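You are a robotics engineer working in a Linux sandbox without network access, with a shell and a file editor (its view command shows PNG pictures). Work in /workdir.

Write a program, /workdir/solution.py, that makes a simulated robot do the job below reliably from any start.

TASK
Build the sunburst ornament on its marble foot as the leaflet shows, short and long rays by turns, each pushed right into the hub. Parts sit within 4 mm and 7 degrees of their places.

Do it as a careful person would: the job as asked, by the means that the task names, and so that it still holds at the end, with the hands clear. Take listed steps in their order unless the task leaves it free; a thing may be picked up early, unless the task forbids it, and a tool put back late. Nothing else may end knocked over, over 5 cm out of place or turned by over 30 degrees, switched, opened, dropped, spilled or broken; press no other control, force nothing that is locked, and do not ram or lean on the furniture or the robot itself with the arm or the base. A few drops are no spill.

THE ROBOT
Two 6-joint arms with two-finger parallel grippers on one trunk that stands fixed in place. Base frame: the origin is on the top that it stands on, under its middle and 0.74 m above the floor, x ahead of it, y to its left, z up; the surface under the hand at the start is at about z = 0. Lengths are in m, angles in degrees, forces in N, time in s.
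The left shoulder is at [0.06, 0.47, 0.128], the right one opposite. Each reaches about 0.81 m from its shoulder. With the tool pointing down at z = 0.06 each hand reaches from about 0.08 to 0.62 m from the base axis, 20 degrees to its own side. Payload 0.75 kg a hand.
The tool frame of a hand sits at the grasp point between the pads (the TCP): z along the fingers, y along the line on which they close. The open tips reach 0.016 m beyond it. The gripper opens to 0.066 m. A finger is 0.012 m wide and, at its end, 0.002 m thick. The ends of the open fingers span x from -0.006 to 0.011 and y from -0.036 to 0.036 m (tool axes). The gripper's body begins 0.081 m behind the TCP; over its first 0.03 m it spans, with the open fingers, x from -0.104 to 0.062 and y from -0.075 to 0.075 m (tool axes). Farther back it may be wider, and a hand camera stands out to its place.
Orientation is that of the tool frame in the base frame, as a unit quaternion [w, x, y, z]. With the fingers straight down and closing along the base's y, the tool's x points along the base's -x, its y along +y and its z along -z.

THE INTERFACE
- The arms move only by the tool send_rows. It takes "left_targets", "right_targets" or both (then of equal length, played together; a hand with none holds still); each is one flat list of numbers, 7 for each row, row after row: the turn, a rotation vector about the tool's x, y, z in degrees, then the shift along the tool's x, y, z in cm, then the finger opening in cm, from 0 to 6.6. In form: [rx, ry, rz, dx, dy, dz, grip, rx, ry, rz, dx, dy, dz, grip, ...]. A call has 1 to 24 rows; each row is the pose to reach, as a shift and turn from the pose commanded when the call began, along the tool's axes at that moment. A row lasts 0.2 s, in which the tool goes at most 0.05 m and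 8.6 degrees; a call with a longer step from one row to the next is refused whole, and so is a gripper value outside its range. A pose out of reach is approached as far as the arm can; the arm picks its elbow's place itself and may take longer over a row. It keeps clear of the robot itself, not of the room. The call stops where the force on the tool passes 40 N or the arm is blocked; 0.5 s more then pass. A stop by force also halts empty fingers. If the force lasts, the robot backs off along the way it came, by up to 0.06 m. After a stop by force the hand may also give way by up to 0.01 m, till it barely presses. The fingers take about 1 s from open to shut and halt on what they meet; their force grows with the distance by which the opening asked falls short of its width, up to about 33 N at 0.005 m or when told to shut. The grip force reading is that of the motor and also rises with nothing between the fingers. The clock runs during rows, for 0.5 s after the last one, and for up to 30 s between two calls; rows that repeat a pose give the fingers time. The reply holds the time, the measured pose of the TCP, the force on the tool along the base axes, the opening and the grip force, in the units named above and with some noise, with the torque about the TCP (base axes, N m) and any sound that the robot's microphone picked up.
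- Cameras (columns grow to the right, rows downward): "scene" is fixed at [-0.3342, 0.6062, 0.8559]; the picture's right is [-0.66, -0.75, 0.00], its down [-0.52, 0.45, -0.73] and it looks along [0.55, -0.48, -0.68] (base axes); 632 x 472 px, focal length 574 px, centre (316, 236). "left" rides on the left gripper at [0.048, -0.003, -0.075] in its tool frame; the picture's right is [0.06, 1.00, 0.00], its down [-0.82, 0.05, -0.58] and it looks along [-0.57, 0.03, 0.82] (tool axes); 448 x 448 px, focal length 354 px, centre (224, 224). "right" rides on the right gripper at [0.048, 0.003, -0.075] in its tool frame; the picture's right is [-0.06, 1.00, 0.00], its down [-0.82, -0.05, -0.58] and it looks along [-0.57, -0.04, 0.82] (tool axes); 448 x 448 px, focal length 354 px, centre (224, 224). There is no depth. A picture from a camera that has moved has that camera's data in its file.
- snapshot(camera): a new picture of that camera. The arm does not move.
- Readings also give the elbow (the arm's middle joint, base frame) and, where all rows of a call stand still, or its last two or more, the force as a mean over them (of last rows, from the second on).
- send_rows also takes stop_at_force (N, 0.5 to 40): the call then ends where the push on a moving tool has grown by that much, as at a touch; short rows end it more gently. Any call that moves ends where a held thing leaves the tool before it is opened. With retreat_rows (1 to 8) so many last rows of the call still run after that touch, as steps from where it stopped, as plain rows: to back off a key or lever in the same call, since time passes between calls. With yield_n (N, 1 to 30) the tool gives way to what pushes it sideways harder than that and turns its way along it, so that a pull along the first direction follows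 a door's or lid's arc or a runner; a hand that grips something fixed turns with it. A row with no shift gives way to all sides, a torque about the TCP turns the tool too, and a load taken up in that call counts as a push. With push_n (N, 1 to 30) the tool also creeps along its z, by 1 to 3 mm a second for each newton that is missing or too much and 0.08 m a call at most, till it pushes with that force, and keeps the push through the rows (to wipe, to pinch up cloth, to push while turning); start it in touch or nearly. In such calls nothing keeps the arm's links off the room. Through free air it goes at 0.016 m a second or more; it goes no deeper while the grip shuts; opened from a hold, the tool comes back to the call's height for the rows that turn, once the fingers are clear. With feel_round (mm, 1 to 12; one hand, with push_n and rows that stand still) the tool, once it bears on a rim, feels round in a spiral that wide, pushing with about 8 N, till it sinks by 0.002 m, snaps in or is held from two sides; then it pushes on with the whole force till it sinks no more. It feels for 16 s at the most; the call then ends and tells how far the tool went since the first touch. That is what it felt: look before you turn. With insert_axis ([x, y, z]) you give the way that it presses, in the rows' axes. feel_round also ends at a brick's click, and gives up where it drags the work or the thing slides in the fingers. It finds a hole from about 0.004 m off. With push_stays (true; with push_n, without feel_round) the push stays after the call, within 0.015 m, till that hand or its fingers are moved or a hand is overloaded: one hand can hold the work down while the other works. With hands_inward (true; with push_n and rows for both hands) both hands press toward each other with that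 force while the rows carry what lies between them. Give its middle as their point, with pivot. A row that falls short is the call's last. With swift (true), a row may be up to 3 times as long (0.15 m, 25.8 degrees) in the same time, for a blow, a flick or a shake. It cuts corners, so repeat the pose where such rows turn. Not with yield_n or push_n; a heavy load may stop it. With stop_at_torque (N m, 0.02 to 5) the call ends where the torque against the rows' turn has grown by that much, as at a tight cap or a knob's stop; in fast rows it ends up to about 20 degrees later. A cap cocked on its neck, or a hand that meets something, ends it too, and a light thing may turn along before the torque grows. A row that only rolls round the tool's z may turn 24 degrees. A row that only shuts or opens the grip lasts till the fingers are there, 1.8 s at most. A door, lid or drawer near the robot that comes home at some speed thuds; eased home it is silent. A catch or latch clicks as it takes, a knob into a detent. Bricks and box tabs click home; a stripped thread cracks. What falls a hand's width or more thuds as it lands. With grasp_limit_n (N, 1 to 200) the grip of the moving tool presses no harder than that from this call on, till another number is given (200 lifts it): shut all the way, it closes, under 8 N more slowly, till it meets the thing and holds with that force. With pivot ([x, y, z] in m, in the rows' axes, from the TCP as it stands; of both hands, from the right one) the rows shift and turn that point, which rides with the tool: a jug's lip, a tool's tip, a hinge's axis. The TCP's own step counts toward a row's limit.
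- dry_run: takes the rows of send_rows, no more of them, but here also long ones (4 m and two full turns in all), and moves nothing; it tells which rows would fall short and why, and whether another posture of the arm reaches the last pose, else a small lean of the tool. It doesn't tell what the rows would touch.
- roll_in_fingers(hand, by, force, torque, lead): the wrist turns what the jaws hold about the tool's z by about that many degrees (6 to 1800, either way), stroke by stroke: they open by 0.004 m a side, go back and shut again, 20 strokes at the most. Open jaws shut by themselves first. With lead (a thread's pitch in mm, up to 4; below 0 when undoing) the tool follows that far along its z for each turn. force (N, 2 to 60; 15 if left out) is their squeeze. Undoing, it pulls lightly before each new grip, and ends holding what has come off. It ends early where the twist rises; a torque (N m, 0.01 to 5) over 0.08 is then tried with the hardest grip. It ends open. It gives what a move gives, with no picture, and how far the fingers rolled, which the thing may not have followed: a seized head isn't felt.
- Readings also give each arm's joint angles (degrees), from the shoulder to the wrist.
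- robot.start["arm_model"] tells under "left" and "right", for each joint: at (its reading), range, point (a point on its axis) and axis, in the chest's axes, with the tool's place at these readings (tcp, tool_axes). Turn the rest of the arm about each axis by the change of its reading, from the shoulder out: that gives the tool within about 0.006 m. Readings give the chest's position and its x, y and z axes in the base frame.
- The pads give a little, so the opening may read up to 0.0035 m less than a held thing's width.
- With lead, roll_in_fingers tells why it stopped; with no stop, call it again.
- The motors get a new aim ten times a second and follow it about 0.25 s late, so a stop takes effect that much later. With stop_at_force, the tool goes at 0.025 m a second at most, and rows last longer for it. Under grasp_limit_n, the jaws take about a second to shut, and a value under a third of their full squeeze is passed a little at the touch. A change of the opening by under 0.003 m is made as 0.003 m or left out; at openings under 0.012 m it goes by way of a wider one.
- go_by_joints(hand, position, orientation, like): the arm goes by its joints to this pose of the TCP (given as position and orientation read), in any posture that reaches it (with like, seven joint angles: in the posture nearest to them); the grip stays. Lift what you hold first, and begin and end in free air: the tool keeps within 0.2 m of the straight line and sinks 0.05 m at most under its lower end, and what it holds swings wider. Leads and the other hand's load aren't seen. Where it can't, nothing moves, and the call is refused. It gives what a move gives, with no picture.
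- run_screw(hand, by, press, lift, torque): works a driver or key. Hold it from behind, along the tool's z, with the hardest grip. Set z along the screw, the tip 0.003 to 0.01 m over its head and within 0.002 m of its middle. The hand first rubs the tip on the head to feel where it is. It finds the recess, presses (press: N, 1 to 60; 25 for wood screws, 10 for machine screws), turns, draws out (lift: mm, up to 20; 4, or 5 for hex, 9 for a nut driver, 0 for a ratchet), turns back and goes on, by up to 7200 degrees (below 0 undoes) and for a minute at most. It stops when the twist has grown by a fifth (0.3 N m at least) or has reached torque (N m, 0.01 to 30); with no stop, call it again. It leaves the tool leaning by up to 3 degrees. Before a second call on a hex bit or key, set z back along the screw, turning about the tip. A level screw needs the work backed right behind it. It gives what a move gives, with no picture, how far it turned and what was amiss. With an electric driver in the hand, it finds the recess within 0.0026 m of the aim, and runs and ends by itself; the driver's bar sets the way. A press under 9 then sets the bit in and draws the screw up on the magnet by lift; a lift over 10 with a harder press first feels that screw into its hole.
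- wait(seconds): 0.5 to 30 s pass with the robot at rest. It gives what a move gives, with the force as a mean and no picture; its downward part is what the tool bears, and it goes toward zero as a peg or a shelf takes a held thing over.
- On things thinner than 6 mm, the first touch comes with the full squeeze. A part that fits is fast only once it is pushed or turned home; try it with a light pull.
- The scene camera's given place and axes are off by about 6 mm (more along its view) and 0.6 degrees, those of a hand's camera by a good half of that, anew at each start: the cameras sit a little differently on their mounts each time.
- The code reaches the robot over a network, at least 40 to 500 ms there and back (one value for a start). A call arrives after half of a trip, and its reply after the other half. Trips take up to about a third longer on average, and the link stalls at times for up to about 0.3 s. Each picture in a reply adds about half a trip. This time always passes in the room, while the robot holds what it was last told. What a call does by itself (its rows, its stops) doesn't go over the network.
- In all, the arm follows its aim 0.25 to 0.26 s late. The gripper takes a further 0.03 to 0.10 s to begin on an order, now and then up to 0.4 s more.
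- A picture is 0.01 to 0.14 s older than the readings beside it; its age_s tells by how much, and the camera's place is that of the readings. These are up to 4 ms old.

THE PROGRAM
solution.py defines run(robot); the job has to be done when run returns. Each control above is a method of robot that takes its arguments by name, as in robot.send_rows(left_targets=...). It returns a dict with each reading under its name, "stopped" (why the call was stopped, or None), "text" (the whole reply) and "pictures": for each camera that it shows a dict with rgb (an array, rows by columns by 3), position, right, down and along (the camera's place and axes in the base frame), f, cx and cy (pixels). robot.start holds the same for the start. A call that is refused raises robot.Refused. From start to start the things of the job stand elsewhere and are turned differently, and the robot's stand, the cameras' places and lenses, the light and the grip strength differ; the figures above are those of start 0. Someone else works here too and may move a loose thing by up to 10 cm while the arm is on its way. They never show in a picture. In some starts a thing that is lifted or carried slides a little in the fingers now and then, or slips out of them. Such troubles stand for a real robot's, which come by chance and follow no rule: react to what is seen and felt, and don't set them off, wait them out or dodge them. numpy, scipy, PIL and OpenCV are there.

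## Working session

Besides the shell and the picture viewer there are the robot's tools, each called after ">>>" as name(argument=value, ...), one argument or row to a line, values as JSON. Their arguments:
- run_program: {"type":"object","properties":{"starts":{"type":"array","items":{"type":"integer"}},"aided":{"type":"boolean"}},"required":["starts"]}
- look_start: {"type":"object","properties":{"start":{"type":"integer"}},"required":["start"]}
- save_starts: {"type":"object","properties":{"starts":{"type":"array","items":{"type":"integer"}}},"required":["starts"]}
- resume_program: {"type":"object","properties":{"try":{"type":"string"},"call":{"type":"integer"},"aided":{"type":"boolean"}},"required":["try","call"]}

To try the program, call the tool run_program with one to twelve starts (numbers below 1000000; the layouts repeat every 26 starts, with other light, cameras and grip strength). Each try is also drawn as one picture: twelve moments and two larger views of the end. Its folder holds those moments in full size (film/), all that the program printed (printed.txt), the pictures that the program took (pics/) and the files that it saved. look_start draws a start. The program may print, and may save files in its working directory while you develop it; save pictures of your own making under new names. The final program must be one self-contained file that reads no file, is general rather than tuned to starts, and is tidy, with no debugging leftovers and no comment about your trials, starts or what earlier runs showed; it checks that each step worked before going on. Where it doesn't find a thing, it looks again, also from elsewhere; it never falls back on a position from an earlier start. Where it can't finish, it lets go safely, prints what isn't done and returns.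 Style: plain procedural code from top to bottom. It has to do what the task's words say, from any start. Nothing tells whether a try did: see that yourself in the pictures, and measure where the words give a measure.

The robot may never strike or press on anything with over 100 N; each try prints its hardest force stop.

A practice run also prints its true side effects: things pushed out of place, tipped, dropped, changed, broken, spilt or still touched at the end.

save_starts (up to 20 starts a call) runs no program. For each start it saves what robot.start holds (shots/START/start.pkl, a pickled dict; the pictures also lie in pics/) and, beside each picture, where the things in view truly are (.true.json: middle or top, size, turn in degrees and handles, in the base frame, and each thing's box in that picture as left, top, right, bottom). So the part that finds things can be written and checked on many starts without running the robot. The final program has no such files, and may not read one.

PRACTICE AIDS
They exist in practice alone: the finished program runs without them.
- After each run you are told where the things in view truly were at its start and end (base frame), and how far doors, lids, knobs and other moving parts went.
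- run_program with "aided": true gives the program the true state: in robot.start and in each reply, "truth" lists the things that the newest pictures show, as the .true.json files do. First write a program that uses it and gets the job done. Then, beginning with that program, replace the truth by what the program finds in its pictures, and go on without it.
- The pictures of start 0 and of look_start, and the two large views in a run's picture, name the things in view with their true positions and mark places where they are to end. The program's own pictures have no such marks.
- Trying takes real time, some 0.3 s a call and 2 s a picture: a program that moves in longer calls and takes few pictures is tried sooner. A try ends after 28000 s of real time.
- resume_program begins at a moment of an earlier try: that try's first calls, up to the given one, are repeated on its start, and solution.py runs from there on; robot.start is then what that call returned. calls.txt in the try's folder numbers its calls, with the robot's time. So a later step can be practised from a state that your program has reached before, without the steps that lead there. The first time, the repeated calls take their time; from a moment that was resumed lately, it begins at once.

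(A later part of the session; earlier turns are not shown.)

```bash
cd /workdir && cat build.sh && wc -l src/*.py && cat src/p1_shapes.py
```

```text
#!/bin/bash
# build.sh [final | extra.py]
cd /workdir
cat src/p*.py > solution.py
if [ "$1" != final ]; then cat src/dev.py $1 >> solution.py; fi
python3 -m py_compile solution.py && wc -l solution.py
  134 src/dev.py
  360 src/p1_shapes.py
  498 src/p2_vision.py
  358 src/p3_motion.py
  485 src/p4_task.py
 1835 total
"""Builds the sunburst ornament: two beads and the hub on the foot's post, then the rays.

The hand cameras fit the parts' known outlines; the same fits calibrate both arms as the
job goes on. Every move is planned in joint space against a model of the bench.
"""
from contextlib import suppress
from types import SimpleNamespace

import cv2
import numpy as np
from scipy.sparse.csgraph import dijkstra
from scipy.spatial import ConvexHull
from scipy.spatial.transform import Rotation

MM, DEG = 0.001, np.pi / 180
X, Y, Z = np.eye(3)
HANDS = ("left", "right")
SIDE = {"left": 1, "right": -1}
OTHER = {"left": "right", "right": "left"}
rng = np.random.default_rng(0)


class Failed(Exception):
    """A step did not work; the message says which."""


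# ---------------------------------------------------------------- poses (4 x 4, stackable)

def shift(offset):
    offset = np.asarray(offset, float)
    pose = np.tile(np.eye(4), offset.shape[:-1] + (1, 1))
    pose[..., :3, 3] = offset
    return pose


def turn(axis, angle):
    """A turn about the x, y or z axis (0, 1, 2)."""
    pose = np.tile(np.eye(4), np.shape(angle) + (1, 1))
    i, j = (axis + 1) % 3, (axis + 2) % 3
    pose[..., i, i] = pose[..., j, j] = np.cos(angle)
    pose[..., j, i] = np.sin(angle)
    pose[..., i, j] = -np.sin(angle)
    return pose


def inverse(pose):
    out = pose.copy()
    out[..., :3, :3] = np.swapaxes(pose[..., :3, :3], -1, -2)
    out[..., :3, 3:] = -out[..., :3, :3] @ pose[..., :3, 3:]
    return out


def carry(pose, points):
    return points @ np.swapaxes(pose[..., :3, :3], -1, -2) + pose[..., None, :3, 3]


def from_twist(twist):
    """The pose for a rotation vector followed by a shift."""
    pose = shift(twist[..., 3:])
    pose[..., :3, :3] = Rotation.from_rotvec(twist[..., :3]).as_matrix()
    return pose


def to_twist(pose):
    return np.concatenate([Rotation.from_matrix(pose[..., :3, :3]).as_rotvec(), pose[..., :3, 3]], -1)


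def adjoint(pose):
    """Takes a small twist from the pose's own axes to its parent's."""
    rot = pose[:3, :3]
    return np.block([[rot, np.zeros((3, 3))], [np.cross(pose[:3, 3], rot.T).T, rot]])


def unit(v):
    return v / (np.linalg.norm(v, axis=-1, keepdims=True) + 1e-12)


def aimed(origin, z_axis, x_hint):
    """Poses at origin with the given z axis, and x as near to the hint as can be."""
    z_axis = unit(z_axis)
    y_axis = unit(np.cross(z_axis, x_hint))
    pose = shift(origin)
    pose[..., :3, :3] = np.stack([np.cross(y_axis, z_axis), y_axis, z_axis], -1)
    return pose


# ---------------------------------------------------------------- the arms

UPPER_ARM, FOREARM, WRIST_TO_TCP = np.array([0.0596, 0, 0.3]), 0.3, 0.1997
JOINT_AXES = (2, 1, 1, 0, 1, 0)
SHOULDER = {hand: shift([0.06, 0.47 * SIDE[hand], 0.128]) for hand in HANDS}
CAMERA = {hand: turn(2, -3.465 * DEG * SIDE[hand]) @ shift([0.048, 0, -0.075])
          @ turn(1, -35.13 * DEG) @ turn(2, 90 * DEG) for hand in HANDS}
# The robot stops its first joint short of its own base; the wrist is kept bent one way.
JOINT_LOW = {"left": np.array([-76.2, -48, 40, -170, 14, -170]) * DEG,
             "right": np.array([-60, -48, 40, -170, 14, -170]) * DEG}
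JOINT_HIGH = {"left": np.array([60, 67, 172, 170, 122, 170]) * DEG,
              "right": np.array([76.2, 67, 172, 170, 122, 170]) * DEG}


def link_poses(shoulder, q):
    """The pose after each of the six joints, and last the tool's."""
    offsets = (0 * X, 0 * X, UPPER_ARM, FOREARM * X, 0 * X, 0 * X)
    angles = q - 90 * DEG * np.eye(6)[2]
    poses = [shoulder]
    for k in range(6):
        poses.append(poses[-1] @ shift(offsets[k]) @ turn(JOINT_AXES[k], angles[..., k]))
    return poses[1:] + [poses[-1] @ shift(WRIST_TO_TCP * X) @ turn(1, 90 * DEG)]


def joint_angles(shoulder, tool):
    """The joint angles that give these tool poses, NaN where they are too far away."""
    tool = inverse(shoulder) @ tool
    x, y, z = np.moveaxis(tool[..., :3, 3] - WRIST_TO_TCP * tool[..., :3, 2], -1, 0)
    out, upper = np.hypot(x, y), np.linalg.norm(UPPER_ARM)
    far = np.hypot(out, z)
    cosine = (upper ** 2 + far ** 2 - FOREARM ** 2) / (2 * upper * far)
    rise = np.arctan2(z, out) + np.arccos(np.where(np.abs(cosine) < 1, cosine, np.nan))
    waist, lean = np.arctan2(y, x), np.arctan2(UPPER_ARM[2], UPPER_ARM[0]) - rise
    pitch = -np.arctan2(z - upper * np.sin(rise), out - upper * np.cos(rise))
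    wrist = inverse(turn(2, waist) @ turn(1, pitch)) @ tool @ turn(1, -90 * DEG)
    return np.stack([waist, lean, pitch - lean + 90 * DEG,
                     np.arctan2(wrist[..., 1, 0], -wrist[..., 2, 0]),
                     np.arccos(np.clip(wrist[..., 0, 0], -1, 1)),
                     np.arctan2(wrist[..., 0, 1], wrist[..., 0, 2])], -1)


def joint_twists(shoulder, q):
    """Columns: the twist of the tool, in its own axes, for each joint."""
    poses = link_poses(shoulder, q)
    return np.stack([adjoint(inverse(poses[6]) @ poses[k])[:, JOINT_AXES[k]] for k in range(6)], 1)


# ---------------------------------------------------------------- solids and outlines

def solid(points):
    """A convex body as its bounding planes, with a ball that holds it."""
    planes = np.unique(ConvexHull(points).equations.round(6), axis=0)
    centre = (points.min(0) + points.max(0)) / 2
    return planes, centre, np.linalg.norm(points - centre, axis=1).max()


def placed(pose, body):
    planes, centre, reach = body
    return planes @ inverse(pose), pose[:3, :3] @ centre + pose[:3, 3], reach


def corners(low, high):
    return np.array([[x, y, z] for x in (low[0], high[0]) for y in (low[1], high[1]) for z in (low[2], high[2])])


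def spun(profile, sides=12):
    """Points of a profile of (radius, height) turned about z."""
    angles = np.arange(sides) * 2 * np.pi / sides
    return np.array([[r * np.cos(a), r * np.sin(a), z] for r, z in profile for a in angles])


def balls_along(start, end, radius):
    """A row of balls (x, y, z, radius) that covers a rod."""
    count = 1 + int(np.ceil(np.linalg.norm(np.subtract(end, start)) / (1.1 * radius)))
    return np.column_stack([np.linspace(start, end, count), np.full(count, radius)])


def edge(start, end, step, weight):
    """Outline rows (point, direction, weight) along a straight edge."""
    count = max(1, int(np.linalg.norm(end - start) / step))
    along = (np.arange(count)[:, None] + 0.5) / count
    return np.column_stack([start + along * (end - start), np.tile([*unit(end - start), weight], (count, 1))])


def ring(radius, height, step, weight=1.0):
    count = max(10, int(2 * np.pi * radius / step))
    angles = np.arange(count) * 2 * np.pi / count
    cos, sin, one = np.cos(angles), np.sin(angles), np.ones(count)
    return np.column_stack([radius * cos, radius * sin, height * one, -sin, cos, 0 * one, weight * one])


def moved(pose, rows):
    return np.column_stack([carry(pose, rows[:, :3]), rows[:, 3:6] @ pose[:3, :3].T, rows[:, 6]])


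def box_outline(eye, box, step, crease=0.3):
    """The edges of a box that show from the eye, without the shaded ones at its bottom."""
    facing = [eye < box[0], eye > box[1]]
    rows = [np.zeros((0, 7))]
    for a, i, j in np.ndindex(3, 2, 2):
        b, c = (a + 1) % 3, (a + 2) % 3
        start, end = box[0].copy(), box[1].copy()
        start[[b, c]] = end[[b, c]] = box[i, b], box[j, c]
        faces = int(facing[i][b]) + int(facing[j][c])
        if faces and end[2] > box[0, 2]:
            rows.append(edge(start, end, step, 1.0 if faces == 1 else crease))
    return np.vstack(rows)


def spun_outline(eye, profile, step, crease=0.3):
    """The outline of a convex profile turned about z."""
    normals = unit(np.diff(profile, axis=0)[:, ::-1] * [1, -1])
    off_axis, bearing = np.hypot(*eye[:2]) + 1e-9, np.arctan2(eye[1], eye[0])
    rows = [np.zeros((0, 7))]
    for k in range(1, len(normals)):
        circle = ring(*profile[k], step)
        outward = circle[:, :2] @ eye[:2] / profile[k, 0] - profile[k, 0]
        faces = sum(n[0] * outward + n[1] * (eye[2] - profile[k, 1]) > 0 for n in normals[k - 1:k + 1])
        sharp = normals[k - 1] @ normals[k] < 0.75
        circle[:, 6] = (faces == 1) + (faces == 2) * sharp * crease
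        rows.append(circle)
    for (r0, z0), (r1, z1), normal in zip(profile, profile[1:], normals):
        cosine = (r0 - normal[1] * (eye[2] - z0) / normal[0]) / off_axis if normal[0] > 0.05 else 2
        for side in (-1, 1) if abs(cosine) < 1 else ():
            out = turn(2, bearing + side * np.arccos(cosine))[:3, 0]
            rows.append(edge(r0 * out + z0 * Z, r1 * out + z1 * Z, step, 1.0))
    return np.vstack(rows)


# ---------------------------------------------------------------- the kit

FOOT_BOX = np.array([[-70, -45, 2], [70, 45, 31.6]]) * MM
POST_BOX = np.array([[-4, -3, 31.6], [4, 3, 103.6]]) * MM
POST_TOP, FOOT_TOP = 105 * MM, 32 * MM
BLOCKS = {"hub holder": np.array([[-45, -40, 0], [45, 40, 22.1]]) * MM,
          "ray holder": np.array([[-90.2, -50.2, 0], [90.2, 50.2, 28.5]]) * MM}
BEADS = {"large bead": (19.2 * MM, 15.9 * MM), "small bead": (14 * MM, 10.6 * MM)}  # radius, half height
BORE = 5.4 * MM
HUB_RADIUS, HUB_HALF, HUB_FLAT, HUB_GLASS = 42 * MM, 9 * MM, 40 * MM, 31.4 * MM
HUB_PROFILE = np.array([[0, -9], [40, -9], [42, -7], [42, 7], [40, 9], [0, 9]]) * MM
HUB_ON_HOLDER = shift([0, 0, 62.5 * MM])
SOCKET_PITCH, SOCKET_RADIUS, SOCKET_DEPTH = 24 * DEG, 3.35 * MM, 22 * MM
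RAY_LENGTH = {"short ray": 80 * MM, "long ray": 115 * MM}
RAY_RADIUS, HEAD_LENGTH = 2.9 * MM, 28.7 * MM
HEAD_PROFILE = np.array([[2.9, -28.7], [6.4, -22], [6.4, -8], [3, 0], [0, 0]]) * MM
RAY_SLOTS = {"short ray": [np.array([x, -26, 8.8]) * MM for x in (-66, -22, 22, 66)],
             "long ray": [np.array([x, 26, 8.8]) * MM for x in (-44, 0, 44)]}
LEAFLET_FACE = np.array([[-210, -97, 0], [210, -97, 0], [210, 53, 265], [-210, 53, 265]]) * MM


def kind_of(name):
    return name.rstrip(" 0123456789")


def shaft_profile(kind):
    neck = RAY_LENGTH[kind] - HEAD_LENGTH
    return np.array([[0, 0], [RAY_RADIUS - 0.8 * MM, 0], [RAY_RADIUS, 0.8 * MM], [RAY_RADIUS, neck]])


def outline(kind, eye):
    """The edges that a thing shows to an eye, both in its own axes. A ray's origin is its tip."""
    step = 0.009 * max(np.linalg.norm(eye), 0.1)
    if kind == "foot":
        rows = [box_outline(eye, FOOT_BOX, step), box_outline(eye, POST_BOX, step, 0)]
    elif kind in BLOCKS:
        rows = [box_outline(eye, BLOCKS[kind], step)]
    elif kind == "leaflet":
        rows = [edge(LEAFLET_FACE[k - 1], LEAFLET_FACE[k], 2 * step, 1.0) for k in range(4)]
    elif kind in BEADS:
        radius, half = BEADS[kind]
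        far = np.linalg.norm(eye)
        rim = ring(radius * np.sqrt(1 - (radius / far) ** 2), radius ** 2 / far, step)
        rim = moved(aimed(0 * Z, eye, np.array([0.6, 0.7, 0.4])), rim)
        rows = [rim[np.abs(rim[:, 2]) < half - MM]]
        if abs(eye[2]) > half + 0.2 * far:
            rows.append(ring(BORE, np.sign(eye[2]) * half, 0.6 * step))
    elif kind == "hub":
        upright = turn(0, 90 * DEG)
        rim = moved(upright, spun_outline(eye @ upright[:3, :3], HUB_PROFILE, step, 0.15))
        rows = [rim[rim[:, 2] > 3 * MM - HUB_FLAT]]
        if abs(eye[1]) > 0.3 * np.linalg.norm(eye):
            rows.append(moved(upright, ring(HUB_GLASS, -np.sign(eye[1]) * (HUB_HALF + 0.2 * MM), step)))
        for socket in turn(1, np.arange(-3, 4) * SOCKET_PITCH):
            if unit(eye - HUB_RADIUS * socket[:3, 2]) @ socket[:3, 2] > 0.55:
                rows.append(moved(socket, ring(SOCKET_RADIUS, HUB_RADIUS - MM, 0.7 * step)))
    else:
        rows = [spun_outline(eye, HEAD_PROFILE + [0, RAY_LENGTH[kind]], step),
                spun_outline(eye, shaft_profile(kind), step, 0)]
    rows = np.vstack(rows)
    return rows[rows[:, 6] > 0]


def bead_profile(radius, half):
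    return [(np.sqrt(radius ** 2 - z ** 2), z) for z in np.linspace(-half, half, 5)]


def hub_points():
    points = carry(turn(0, 90 * DEG), spun(HUB_PROFILE[1:-1], 24))
    return np.maximum(points, [-1, -1, -HUB_FLAT])


SOLIDS = {
    "foot": [solid(corners(*FOOT_BOX)), solid(corners(POST_BOX[0], POST_BOX[1] + 1.4 * MM * Z))],
    "hub holder": [solid(corners(*BLOCKS["hub holder"])), solid(corners([-0.004, -0.003, 0], [0.004, 0.003, 0.038]))],
    "ray holder": [solid(corners(*BLOCKS["ray holder"]))],
    "leaflet": [solid(np.vstack([LEAFLET_FACE, LEAFLET_FACE[:2] * [1, -1, 1]]))],
    "hub": [solid(hub_points())],
    **{kind: [solid(spun(bead_profile(*BEADS[kind])))] for kind in BEADS},
    **{kind: [solid(spun(HEAD_PROFILE[:-1] + [0, length], 8)), solid(spun(shaft_profile(kind)[1:], 8))]
       for kind, length in RAY_LENGTH.items()},
}
BALLS = {
    "hub": np.vstack([balls_along(0.033 * out, -0.033 * out, HUB_HALF + MM)
                      for out in turn(1, np.arange(8) * np.pi / 8)[:, :3, 0]]),
    **{kind: np.array([[0, 0, 0, BEADS[kind][0]]]) for kind in BEADS},
    **{kind: np.vstack([balls_along(0.004 * Z, (length - HEAD_LENGTH) * Z, 0.004),
                        balls_along((length - 0.022) * Z, (length - 0.007) * Z, 0.007)])
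       for kind, length in RAY_LENGTH.items()},
}


# ---------------------------------------------------------------- the robot's shape

WIDE_OPEN = 66 * MM
PAD_X = 3 * MM  # the fingers' middle lies this far along the tool's x
PAD = np.array([PAD_X, 0, 9 * MM])
FINGER_LEVELS = np.array([[17, 4.8, 1.5], [-48, 29, 21], [-72, 21, 22]]) * MM  # z, half width, thickness
HAND_BOXES = np.array([[[-20, -76, -98], [38, 76, -72]], [[-38, -20, -135], [16, 20, -85]],
                       [[-115, -23, -138], [-60, 23, -94]], [[-62, -15, -133], [-38, 15, -112]]]) * MM
CAMERA_BALL = np.array([[55, 0, -82, 12]]) * MM
HAND_BODIES = [solid(corners(*box)) for box in HAND_BOXES] + [solid(corners([0.04, -0.012, -0.094], [0.067, 0.012, -0.07]))]
LINKS = [(1, (0, 0, 0), (0, 0, 0.3), 0.04), (2, (0, 0, 0), (0.3, 0, 0), 0.04),  # joint, from, to, radius
         (4, (-0.02, 0, 0), (0.085, 0, 0), 0.04)]


def finger_points(opening, side):
    return np.array([[PAD_X + across * half, side * (opening / 2 + out * thick), z]
                     for z, half, thick in FINGER_LEVELS for across in (-1, 1) for out in (0, 1)])


def hand_balls(opening):
    """Balls that fill the gripper, in tool axes; those of its body are a little too large."""
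    rows = [CAMERA_BALL + [0, 0, 0, 2 * MM], balls_along([-0.011, 0, -0.115], [0, 0, -0.2], 0.034)]
    rows += [balls_along([x, -0.066, -0.085], [x, 0.066, -0.085], 0.018) for x in (-0.009, 0.009, 0.027)]
    rows += [balls_along([-0.098, y, -0.111], [-0.05, y, -0.125], 0.022) for y in (-0.008, 0.008)]
    for z in np.array([15.5, 13, 10, 6, 1, -5, -13, -23, -35, -48, -62]) * MM:
        half, thick = (np.interp(-z, -FINGER_LEVELS[:, 0], FINGER_LEVELS[:, k]) for k in (1, 2))
        radius = max(0.58 * thick, 1.6 * MM)
        for y in np.array([-1, 1]) * (opening + thick) / 2:
            count = int(np.ceil(min(half / radius, 3))) + 1
            rows.append([[PAD_X + x, y, z, radius] for x in np.linspace(-1, 1, count) * (half - 0.8 * radius)])
    return np.vstack(rows)


def rod(start, end, radius):
    length = np.linalg.norm(np.subtract(end, start))
    pose = aimed(np.array(start), np.subtract(end, start), np.array([0.3, 0.9, 0.1]))
    sides = [[np.cos(a), np.sin(a), 0, -0.95 * radius] for a in np.arange(8) * np.pi / 4]
    planes = np.array(sides + [[0, 0, -1, 0], [0, 0, 1, -length]])
    return placed(pose, (planes, length / 2 * Z, np.hypot(length / 2, radius)))


def fixtures():
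    """The bench top, the mast between the arms and the arms' bases."""
    bodies = [solid(corners([-1, -1, -0.1], [1, 1, -0.003])), rod([0, 0, 0], [0, 0, 0.1], 0.052),
              rod([-0.01, 0, 0.1], [-0.15, 0, 0.6], 0.03)]
    for hand in HANDS:
        ground = shift(SHOULDER[hand][:3, 3] * [1, 1, 0])
        plate = np.vstack([spun([(0.11, 0), (0.11, 0.02), (0.062, 0.08)]), corners([-0.2, -0.055, 0], [0, 0.055, 0.06])])
        bodies += [placed(ground, solid(plate)), placed(ground, solid(spun([(0.075, 0), (0.075, 0.16)])))]
    return bodies


FIXTURES = fixtures()
```

```bash
cd /workdir && cat src/p2_vision.py
```

```text
# ---------------------------------------------------------------- what is known
# Every frame has a pose in its parent's axes (the bench, a hand or another thing) and six rows
# in one shared covariance. The rows of a hand are the errors of its six joint readings.

RAYS = [f"{kind} {k}" for kind in RAY_SLOTS for k in range(len(RAY_SLOTS[kind]))]
THINGS = ["foot", *BLOCKS, "leaflet", *BEADS, "hub", *RAYS]
FRAMES = [*HANDS, "left base", "right base", "left camera", "right camera", *THINGS]
ROWS = {name: slice(6 * k, 6 * k + 6) for k, name in enumerate(FRAMES)}
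covariance = np.zeros((6 * len(FRAMES), 6 * len(FRAMES)))
poses, parents = {}, {}
lost = set()  # things that are not where they were last seen
arms = {hand: SimpleNamespace(error=np.zeros(6)) for hand in HANDS}


def spread(tilt, yaw, across, along):
    """A covariance from degrees about x and y, about z, and millimetres across and along z."""
    return np.diag(np.array([tilt * DEG, tilt * DEG, yaw * DEG, across * MM, across * MM, along * MM]) ** 2)


def doubt_afresh(name, block):
    covariance[ROWS[name]] = covariance[:, ROWS[name]] = 0
    covariance[ROWS[name], ROWS[name]] = block


def doubt_more(name, block):
    covariance[ROWS[name], ROWS[name]] += block


def note(name, parent, pose, block):
    poses[name], parents[name] = pose, parent
    doubt_afresh(name, block)


def doubt_arms():
    for hand in HANDS:
        doubt_afresh(hand, np.diag(np.array([0.8, 0.8, 0.8, 2.2, 2.2, 2.2]) * DEG) ** 2)
        doubt_afresh(hand + " base", spread(0.25, 0.25, 3, 1.5))
        doubt_afresh(hand + " camera", spread(0.35, 0.35, 1.2, 3))


def joints(hand):
    """The true joint angles."""
    return arms[hand].read + arms[hand].error


def tool_at(hand, q):
    return link_poses(poses[hand + " base"], q)[6]


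def where(name):
    if name is None:
        return np.eye(4)
    return tool_at(name, joints(name)) if name in HANDS else where(parents[name]) @ poses[name]


def leverage(name):
    """How a frame moves, in its own axes, with each row of the covariance."""
    if name is None:
        return np.zeros((6, len(covariance)))
    parent = name + " base" if name in HANDS else parents[name]
    rows = adjoint(inverse(where(name)) @ where(parent)) @ leverage(parent)
    rows[:, ROWS[name]] += joint_twists(where(parent), joints(name)) if name in HANDS else np.eye(6)
    return rows


def relative(name, other):
    """The pose of one frame in the axes of another, and its leverage."""
    pose = inverse(where(other)) @ where(name)
    return pose, leverage(name) - adjoint(inverse(pose)) @ leverage(other)


def hand_over(name, parent):
    """Lets a thing ride with another parent from now on."""
    pose, rows = relative(name, parent)
    change = np.eye(len(covariance))
    change[ROWS[name]] = rows
    covariance[:] = change @ covariance @ change.T
    poses[name], parents[name] = pose, parent


def reframe(name, symmetry):
    """Gives a thing other axes, in which it looks the same."""
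    change = np.eye(len(covariance))
    change[ROWS[name], ROWS[name]] = adjoint(inverse(symmetry))
    covariance[:] = change @ covariance @ change.T
    poses[name] = poses[name] @ symmetry


def learn(rows, misfit, noise):
    """A Kalman update with a measurement that is linear in the rows."""
    gain = np.linalg.solve(rows @ covariance @ rows.T + noise, rows @ covariance).T
    keep = np.eye(len(covariance)) - gain @ rows
    covariance[:] = keep @ covariance @ keep.T + gain @ noise @ gain.T
    step = gain @ misfit
    for hand in HANDS:
        arms[hand].error = arms[hand].error + step[ROWS[hand]]
    for name in poses:
        poses[name] = poses[name] @ from_twist(step[ROWS[name]])


def found_things():
    return [name for name in THINGS if name in poses]


def bearers(name):
    """A thing and, in turn, the things that bear it."""
    return [name] + bearers(parents.get(name)) if name in THINGS else []


def borne_by(parent):
    return [name for name in found_things() if parents[name] == parent]


def missing(name):
    return name not in poses or not lost.isdisjoint(bearers(name))


def thing_bodies(names):
    return [placed(where(name), body) for name in names for body in SOLIDS[kind_of(name)]]


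def finger_bodies(tool, opening):
    return [placed(tool, solid(finger_points(opening, side))) for side in (-1, 1)]


def hand_bodies(tool, opening):
    return [placed(tool, body) for body in HAND_BODIES] + finger_bodies(tool, opening)


def arm_bodies(hand, q=None):
    frames = link_poses(poses[hand + " base"], joints(hand) if q is None else q)
    links = [rod(*carry(frames[k], np.array([start, end])), radius) for k, start, end, radius in LINKS]
    return links + hand_bodies(frames[6], arms[hand].opening)


def in_the_way(hand, names):
    """The bodies that may hide these things from a hand's camera, but for that hand's fingers."""
    others = [name for name in THINGS if name not in names and not missing(name)]
    return FIXTURES[1:] + arm_bodies(OTHER[hand]) + thing_bodies(others)


def hiding(hand, names):
    return in_the_way(hand, names) + finger_bodies(where(hand), arms[hand].opening)


# ---------------------------------------------------------------- seeing

def hidden(eye, points, bodies, margin):
    """Which points lie behind or in one of the bodies, these grown by the margin."""
    out = np.zeros(len(points), bool)
    middle = points.mean(0)
    size, sight_line = np.linalg.norm(points - middle, axis=1).max() + abs(margin), middle - eye
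    for planes, centre, extent in bodies:
        share = min(max((centre - eye) @ sight_line / (sight_line @ sight_line), 0), 1)
        if np.linalg.norm(centre - eye - share * sight_line) > extent + size:
            continue
        at_eye = planes[:, :3] @ eye + planes[:, 3] - margin
        at_point = points @ planes[:, :3].T + planes[:, 3] - margin
        crossing = at_eye / (at_eye - at_point + 1e-12)
        enters = np.where(at_eye > 0, np.where(at_point < 0, crossing, 2), 0).max(1)
        leaves = np.where((at_eye <= 0) & (at_point > 0), crossing, 1).min(1)
        out |= enters < leaves
    return out


def pixels(picture, points):
    return points[..., :2] / np.maximum(points[..., 2:], 1e-3) * picture.focal + picture.centre


def in_frame(picture, spots, border):
    return (np.abs(spots - picture.centre) < picture.centre - border).all(-1)


def showing(picture, kind, pose, camera, bodies):
    """The outline rows that show of a thing at this pose in the camera's axes, and their share."""
    eye = inverse(pose)[:3, 3]
    rows = outline(kind, eye)
    rows[:, 6] *= np.linalg.norm(np.cross(rows[:, 3:6], unit(rows[:, :3] - eye)), axis=1) + 0.01
    points = carry(pose, rows[:, :3])
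    seen = in_frame(picture, pixels(picture, points), 6) & ~hidden(camera[:3, 3], carry(camera, points), bodies, MM)
    if len(SOLIDS[kind]) > 1:
        seen &= ~hidden(eye, rows[:, :3], SOLIDS[kind], -0.4 * MM)
    return rows[seen], rows[seen, 6].sum() / rows[:, 6].sum()


def edge_geometry(picture, pose, rows):
    """Pixels of outline rows, their normals, and how far a twist of the thing moves them that way."""
    points, directions = carry(pose, rows[:, :3]), rows[:, 3:6] @ pose[:3, :3].T
    spots = pixels(picture, points)
    normals = unit(pixels(picture, points + 1e-4 * directions) - spots)[:, ::-1] * [1, -1]
    inward = -(normals * points[:, :2]).sum(1) / points[:, 2]
    pull = np.column_stack([normals, inward]) * picture.focal / points[:, 2:] @ pose[:3, :3]
    return spots, normals, np.hstack([np.cross(rows[:, :3], pull), pull])


def edge_strengths(picture, spots, normals, reach):
    """Along each normal, every half pixel: how clearly (0 to 1) an edge runs across it."""
    steps = np.arange(-2 * reach - 1, 2 * reach + 2) / 2
    grid = (spots[:, None] + steps[:, None] * normals[:, None]).astype(np.float32)
    aside = (normals[:, None, ::-1] * [1, -1]).astype(np.float32)
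    lines = [cv2.remap(picture.smooth, grid + k * aside, None, cv2.INTER_LINEAR, borderMode=cv2.BORDER_REPLICATE)
             for k in (-1.2, 0, 1.2)]
    mean = sum(lines) / 3
    across = np.linalg.norm(mean[:, 2:] - mean[:, :-2], axis=2)
    along = np.linalg.norm(lines[2] - lines[0], axis=2)[:, 1:-1] / 2.4
    clear = across ** 2 / (across ** 2 + picture.grain ** 2 + 2 * along ** 2)
    peaks = (across[:, 1:-1] >= across[:, :-2]) & (across[:, 1:-1] > across[:, 2:])
    bend = np.minimum(across[:, :-2] - 2 * across[:, 1:-1] + across[:, 2:], -1e-6)
    places = steps[2:-2] + 0.25 * np.clip((across[:, :-2] - across[:, 2:]) / bend, -2, 2)
    rank = across / (across + 0.3 * cv2.dilate(across, np.ones((1, 13))) + 1e-6) * 1.3
    return places, peaks * (clear * rank)[:, 1:-1]


def best_guesses(picture, pose, rows, prior):
    """A few unlike twists within the prior that put the outline on edges."""
    spots, normals, moves = edge_geometry(picture, pose, rows)
    sway = np.sqrt(np.einsum("ij,jk,ik->i", moves, prior, moves).mean())
    if sway < 0.6:
        return [np.zeros(6)]
    reach = int(min(3 * sway + 4, 60))
    _, strengths = edge_strengths(picture, spots, normals, reach)
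    root = np.linalg.cholesky(prior + 1e-14 * np.eye(6))
    tries = rng.normal(size=(1500, 6))
    for blur in np.geomspace(max(sway / 3, 0.8), 0.8, 4):
        field = cv2.GaussianBlur(strengths.astype(np.float32), (0, 1), 2 * blur) * 5 * blur
        offsets = tries @ (moves @ root).T
        columns = np.clip(np.rint(2 * offsets).astype(int) + 2 * reach - 1, 0, field.shape[1] - 1)
        scores = np.tanh(field)[np.arange(len(rows)), columns] @ rows[:, 6] / rows[:, 6].sum()
        scores -= 0.004 * (tries ** 2).sum(1)
        leaders = []
        while len(leaders) < 6 and scores.max() > -9:
            leaders.append(tries[scores.argmax()])
            scores[np.abs(offsets - offsets[scores.argmax()]).mean(1) < blur] = -9
        local = np.linalg.inv(np.eye(6) + (moves @ root).T @ (moves @ root) / len(rows) / (0.5 * blur) ** 2)
        tries = np.vstack([leaders, *(rng.multivariate_normal(k, local, 200) for k in leaders)])
    return [root @ k for k in leaders[:3]]


def settle(picture, start, twist, rows, prior):
    """Draws the outline onto the nearest edges: the twist, its weight and the share on edges."""
    stiffness = np.linalg.inv(prior + 1e-14 * np.eye(6))
    for slack in (1.5, 1.0, 0.7, 0.5):
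        spots, normals, moves = edge_geometry(picture, start @ from_twist(twist), rows)
        places, strengths = edge_strengths(picture, spots, normals, 4)
        merit = strengths / (1 + (places / slack) ** 2 / 2) ** 2
        pick = np.arange(len(rows)), merit.argmax(1)
        weights = rows[:, 6] * merit[pick]
        worth = weights * min(0.3, 16 / rows[:, 6].sum()) / 0.3 ** 2
        weight = moves.T * worth @ moves
        pull = moves.T * worth @ places[pick]
        measured = weight @ twist + pull
        twist = np.linalg.solve(weight + stiffness, measured)
    return SimpleNamespace(twist=twist, weight=weight, measured=measured,
                           support=weights.sum() / rows[:, 6].sum(), strain=twist @ stiffness @ twist)


def fit(picture, name, prior):
    """The best fit of a thing's outline within the prior; None if too little of it should show."""
    camera, kind = where(picture.hand + " camera"), kind_of(name)
    start, bodies = inverse(camera) @ where(name), hiding(picture.hand, [name])
    rows, share = showing(picture, kind, start, camera, bodies)
    if len(rows) < 12 or share < 0.2:
        return None
    fits = []
    for guess in best_guesses(picture, start, rows, prior):
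        rows, share = showing(picture, kind, start @ from_twist(guess), camera, bodies)
        if len(rows) >= 12:
            fits.append(settle(picture, start, guess, rows, prior))
    return max(fits, key=lambda one: one.support - 0.004 * one.strain, default=None)


def model_noise(picture, name):
    """What no fit gets rid of: the readings' noise, and distance judged from a size."""
    eye = inverse(relative(name, picture.hand + " camera")[0])[:3, 3]
    far, noise = np.linalg.norm(eye), spread(0.6, 0.6, 3, 2) if name == "leaflet" else spread(0.08, 0.08, 0.08, 0.08)
    depth = far * (0.1 * MM + 0.15 * far / picture.focal) / SOLIDS[kind_of(name)][0][2]
    noise[3:, 3:] += depth ** 2 * np.outer(unit(eye), unit(eye)) + (0.0004 * far) ** 2 * np.eye(3)
    return noise


def sight(picture, name, leeway=()):
    """Learns a thing's pose from a picture, and tells what share of its outline was found.

    That is 0 if it was missed and None if it can't show. It is also sought within each further
    leeway, where it must then fit clearly better.
    """
    rows, noise = relative(name, picture.hand + " camera")[1], model_noise(picture, name)
    best, widening, needed = None, 0, 0.42
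    for extra in (0, *leeway):
        found = fit(picture, name, rows @ covariance @ rows.T + noise + extra)
        if found is None and needed == 0.42:
            return None
        if found and found.support > needed and found.strain < 20:
            best, widening, needed = found, extra, found.support
        needed += 0.08
        if needed > 0.85:
            break
    if best is None:
        return 0
    values, vectors = np.linalg.eigh(best.weight)
    roots = np.sqrt(np.maximum(values, 1e-3))
    whiten = roots[:, None] * vectors.T
    doubt_more(name, widening)
    learn(whiten @ rows, vectors.T @ best.measured / roots, np.eye(6) + whiten @ noise @ whiten.T)
    return best.support


def picture_from(hand, data):
    """Prepares a picture: edges are sought in the roots of its colours, things by their tint."""
    smooth = cv2.GaussianBlur(16 * np.sqrt(data["rgb"].astype(np.float32) + 10), (0, 0), 0.7)
    logs = np.log(cv2.GaussianBlur(data["rgb"].astype(np.float32), (0, 0), 1) + 8)
    warmth, light = logs[..., 0] - logs[..., 2], logs.mean(2)
    warmth -= np.percentile(warmth, 12)
    light -= np.median(light[warmth < 0.05])
    tints = np.select([warmth < 0.17, (warmth > 0.55) & (light < -0.12), warmth > 0.55, light > -0.1],
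                      [TABLE, BROWN, WOOD, PALE], DULL)
    grain = 1.5 + 2.5 * np.median(np.linalg.norm(np.diff(smooth, axis=0), axis=2))
    return SimpleNamespace(hand=hand, smooth=smooth, tints=tints, grain=grain, focal=data["f"],
                           centre=np.array([data["cx"], data["cy"]]) - 0.5)


# ---------------------------------------------------------------- finding things anew

TABLE, PALE, WOOD, BROWN, DULL, UNSEEN = range(6)
LOOKS = {  # how well each tint suits a thing's surface, and the bench around it
    "foot": [-1, 1, -0.5, -0.5, 0, 0], "leaflet": [-3, 1, 0, 0, 0.3, 0],
    "hub holder": [-1, -1, 1, 0.6, 0, 0], "ray holder": [-1, -1, 1, 0.6, 0, 0],
    "large bead": [-1, -0.3, 0.5, 1, 0.3, 0], "small bead": [-1, 1, -0.5, -0.5, 0.4, 0],
}
AROUND = [1, -0.2, -0.5, -0.3, 0, 0]
STANDING = list(LOOKS)


def marks(kind):
    """Points on a thing that stands on the bench and points just around it."""
    if kind in BEADS:
        radius = BEADS[kind][0]
        return ring(0.7 * radius, 0, 1)[:, :3], ring(1.3 * radius + 2 * MM, 0, 1)[:, :3]
    grid = np.array([(u, v) for u in np.linspace(-1, 1, 7) for v in np.linspace(-1, 1, 5)])
    border = grid[np.abs(grid).max(1) == 1]
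    if kind == "leaflet":
        low, high = LEAFLET_FACE[0], LEAFLET_FACE[2]
        before = [(u * high[0], low[1] - 0.01, 0) for u in np.linspace(-1, 1, 13)]
        beside = [(u * (high[0] + 0.012), low[1] + v, 1.77 * v) for u in (-1, 1) for v in (0, 0.02, 0.04)]
        return (low + high) / 2 + (high - low) * 0.47 * grid[:, [0, 1, 1]], np.array(before + beside)
    half = (FOOT_BOX if kind == "foot" else BLOCKS[kind])[1]
    return (np.column_stack([grid * (half[:2] - 4 * MM), np.full(len(grid), half[2])]),
            np.column_stack([border * (half[:2] + 14 * MM), np.full(len(border), half[2] / 2)]))


def unexplained(picture, name):
    """The picture's tints, but for what the robot and the other known things cover."""
    camera, size = where(picture.hand + " camera"), picture.tints.shape[::-1]
    grid = np.stack(np.meshgrid(*(np.arange(1.5, each, 4) for each in size)), -1)
    ways = np.dstack([(grid - picture.centre) / picture.focal, np.ones(grid.shape[:2])]) @ camera[:3, :3].T
    bench = camera[:3, 3] + ways * camera[2, 3] / np.maximum(-ways[..., 2:], 0.2)
    covered = hidden(camera[:3, 3], bench.reshape(-1, 3), hiding(picture.hand, [name]), 0).reshape(grid.shape[:2])
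    tints = np.where(cv2.resize(covered.astype(np.uint8), size, interpolation=cv2.INTER_NEAREST), UNSEEN, picture.tints)
    tints[0, 0] = UNSEEN
    return tints


def tints_at(picture, tints, points):
    spots = np.rint(pixels(picture, carry(inverse(where(picture.hand + " camera")), points))).astype(int)
    spots[~in_frame(picture, spots, 1)] = 0
    return tints[spots[..., 1], spots[..., 0]]


def likeness(picture, tints, kind, stands):
    """How much the picture looks like this thing at each of these poses, 1 at best."""
    total = []
    for points, merits in zip(marks(kind), (LOOKS[kind], AROUND)):
        met = tints_at(picture, tints, carry(stands, points))
        total.append(np.array(merits)[met].mean(-1) / np.maximum(0.1 + 0.9 * (met != UNSEEN).mean(-1), 0.5))
    return np.minimum(*total) * 0.6 + 0.2 * sum(total)


def likely_stand(picture, name):
    """The pose on the bench at which the picture looks most like this thing, and how much."""
    kind, tints = kind_of(name), unexplained(picture, name)
    step, height = (0.005, BEADS[kind][1]) if kind in BEADS else (0.016, 0)
    xs, yaws = np.arange(-0.14, 0.5, step), np.arange(-170, 0, 180 if kind in BEADS else 15) * DEG
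    if kind == "leaflet":
        xs, yaws = np.arange(0.24, 0.62, step), np.arange(-125, -45, 7) * DEG
    tries = np.stack(np.meshgrid(xs, np.arange(-0.55, 0.62, step), yaws), -1).reshape(-1, 3)
    to_camera = inverse(where(picture.hand + " camera"))
    tries = tries[in_frame(picture, pixels(picture, carry(to_camera, tries * [1, 1, 0])), -60)]
    if len(tries) == 0:
        return np.eye(4), 0
    for scale in (0.5, 0.25, 0):
        stands = shift(tries * [1, 1, 0] + height * Z) @ turn(2, tries[:, 2])
        scores = likeness(picture, tints, kind, stands)
        leaders = tries[np.argsort(-scores)[:10]]
        tries = (leaders + scale * rng.normal(size=(60, 10, 3)) * [step, step, 0.25]).reshape(-1, 3)
    return stands[scores.argmax()], scores.max()


def stand_upright(name, height):
    """Learns that a thing stands level on the bench."""
    pose = where(name)
    level = aimed(pose[:3, 3] * [1, 1, 0] + height * Z, Z, pose[:3, 0])
    learn(leverage(name)[[0, 1, 5]], to_twist(inverse(pose) @ level)[[0, 1, 5]], np.diag([0.001, 0.001, 1e-4]) ** 2)


def remembered():
    return dict(poses), dict(parents), covariance.copy(), [arms[hand].error for hand in HANDS], set(lost)


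def recall(memory):
    for now, then in zip((poses, parents, lost), (memory[0], memory[1], memory[4])):
        now.clear()
        now.update(then)
    covariance[:] = memory[2]
    for hand, error in zip(HANDS, memory[3]):
        arms[hand].error = error


def stock(holder):
    """Notes the parts that come on a holder."""
    if holder == "hub holder":
        note("hub", holder, HUB_ON_HOLDER, spread(1, 2, 0.7, 0.5))
    elif holder == "ray holder":
        for name in RAYS:
            note(name, holder, shift(RAY_SLOTS[kind_of(name)][int(name[-1])]), spread(1.5, 1, 0.5, 0.2))


def try_stand(picture, name, stand):
    """Supposes that a thing stands like this, and tells how well it and its parts then fit."""
    camera = picture.hand + " camera"
    if name not in poses:
        stock(name)
    note(name, camera, inverse(where(camera)) @ stand, spread(2, 5, 15 if name == "leaflet" else 7, 5))
    lost.discard(name)
    support = sight(picture, name)
    if not support:
        return 0
    hand_over(name, None)
    stand_upright(name, stand[2, 3])
    parts = [share for share in (sight(picture, part) for part in borne_by(name)) if share is not None]
    return (support + np.mean(parts)) / 2 if parts else support


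def discover(picture, name):
    """Seeks a thing anywhere on the bench in this picture, and tells how well it fits."""
    stand, score = likely_stand(picture, name)
    if score < 0.5:
        return 0
    turns = {"foot": [0, 180], "hub holder": [0, 90], "ray holder": [0, 180]}.get(name, [0])
    stands = stand @ turn(2, np.radians(turns))
    if name == "foot":
        stands = stands[[np.argmax(stands[:, :3, 0] @ (where(name)[:3, 0] if name in poses else -Y))]]
    before = remembered()
    best, after = 0, before
    for each in stands:
        merit = try_stand(picture, name, each)
        if merit > max(best, 0.5):
            best, after = merit, remembered()
        recall(before)
    recall(after)
    return best


def play_of(name):
    """How a thing may shift on what bears it: between the pads, round a pin or in a hole, or on the bench."""
    kind, parent = kind_of(name), parents[name]
    if parent is None:
        return spread(0.02, 1.5, 1.5, 0.05)
    if parent in HANDS:
        pivot, play = inverse(poses[name]) @ shift(PAD), np.diag((np.array([0.7, 3, 0.7, 0, 0, 0]) * DEG
                                                                  + np.array([0, 0, 0, 1.5, 0.3, 1.5]) * MM) ** 2)
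    elif kind in BEADS:
        pivot, play = np.eye(4), spread(1.5, 1, 0.5, 0.7)
    else:
        pivot, play = shift((-0.03 if kind == "hub" else 0.01) * Z), spread(2, 1.5, 0.25, 0.6)
    return adjoint(pivot) @ play @ adjoint(pivot).T


def unsettle(name, share=1.0):
    doubt_more(name, share ** 2 * play_of(name))


def take_in(picture, focus=()):
    """Learns from a picture where everything in it stands, and tells what was seen.

    The things in focus are sought with more leeway.
    """
    seen = {}
    for name in THINGS:
        if not missing(name):
            seen[name] = sight(picture, name, (2 * play_of(name), 16 * play_of(name)) if name in focus else ())
        if name in STANDING and (missing(name) or parents[name] is None and seen[name] == 0):
            seen[name] = discover(picture, name)
            if not seen[name] and not missing(name):
                bare = tints_at(picture, unexplained(picture, name), carry(where(name), marks(name)[0])) == TABLE
                lost.update([name] if bare.mean() > 0.5 else [])
    return seen
```

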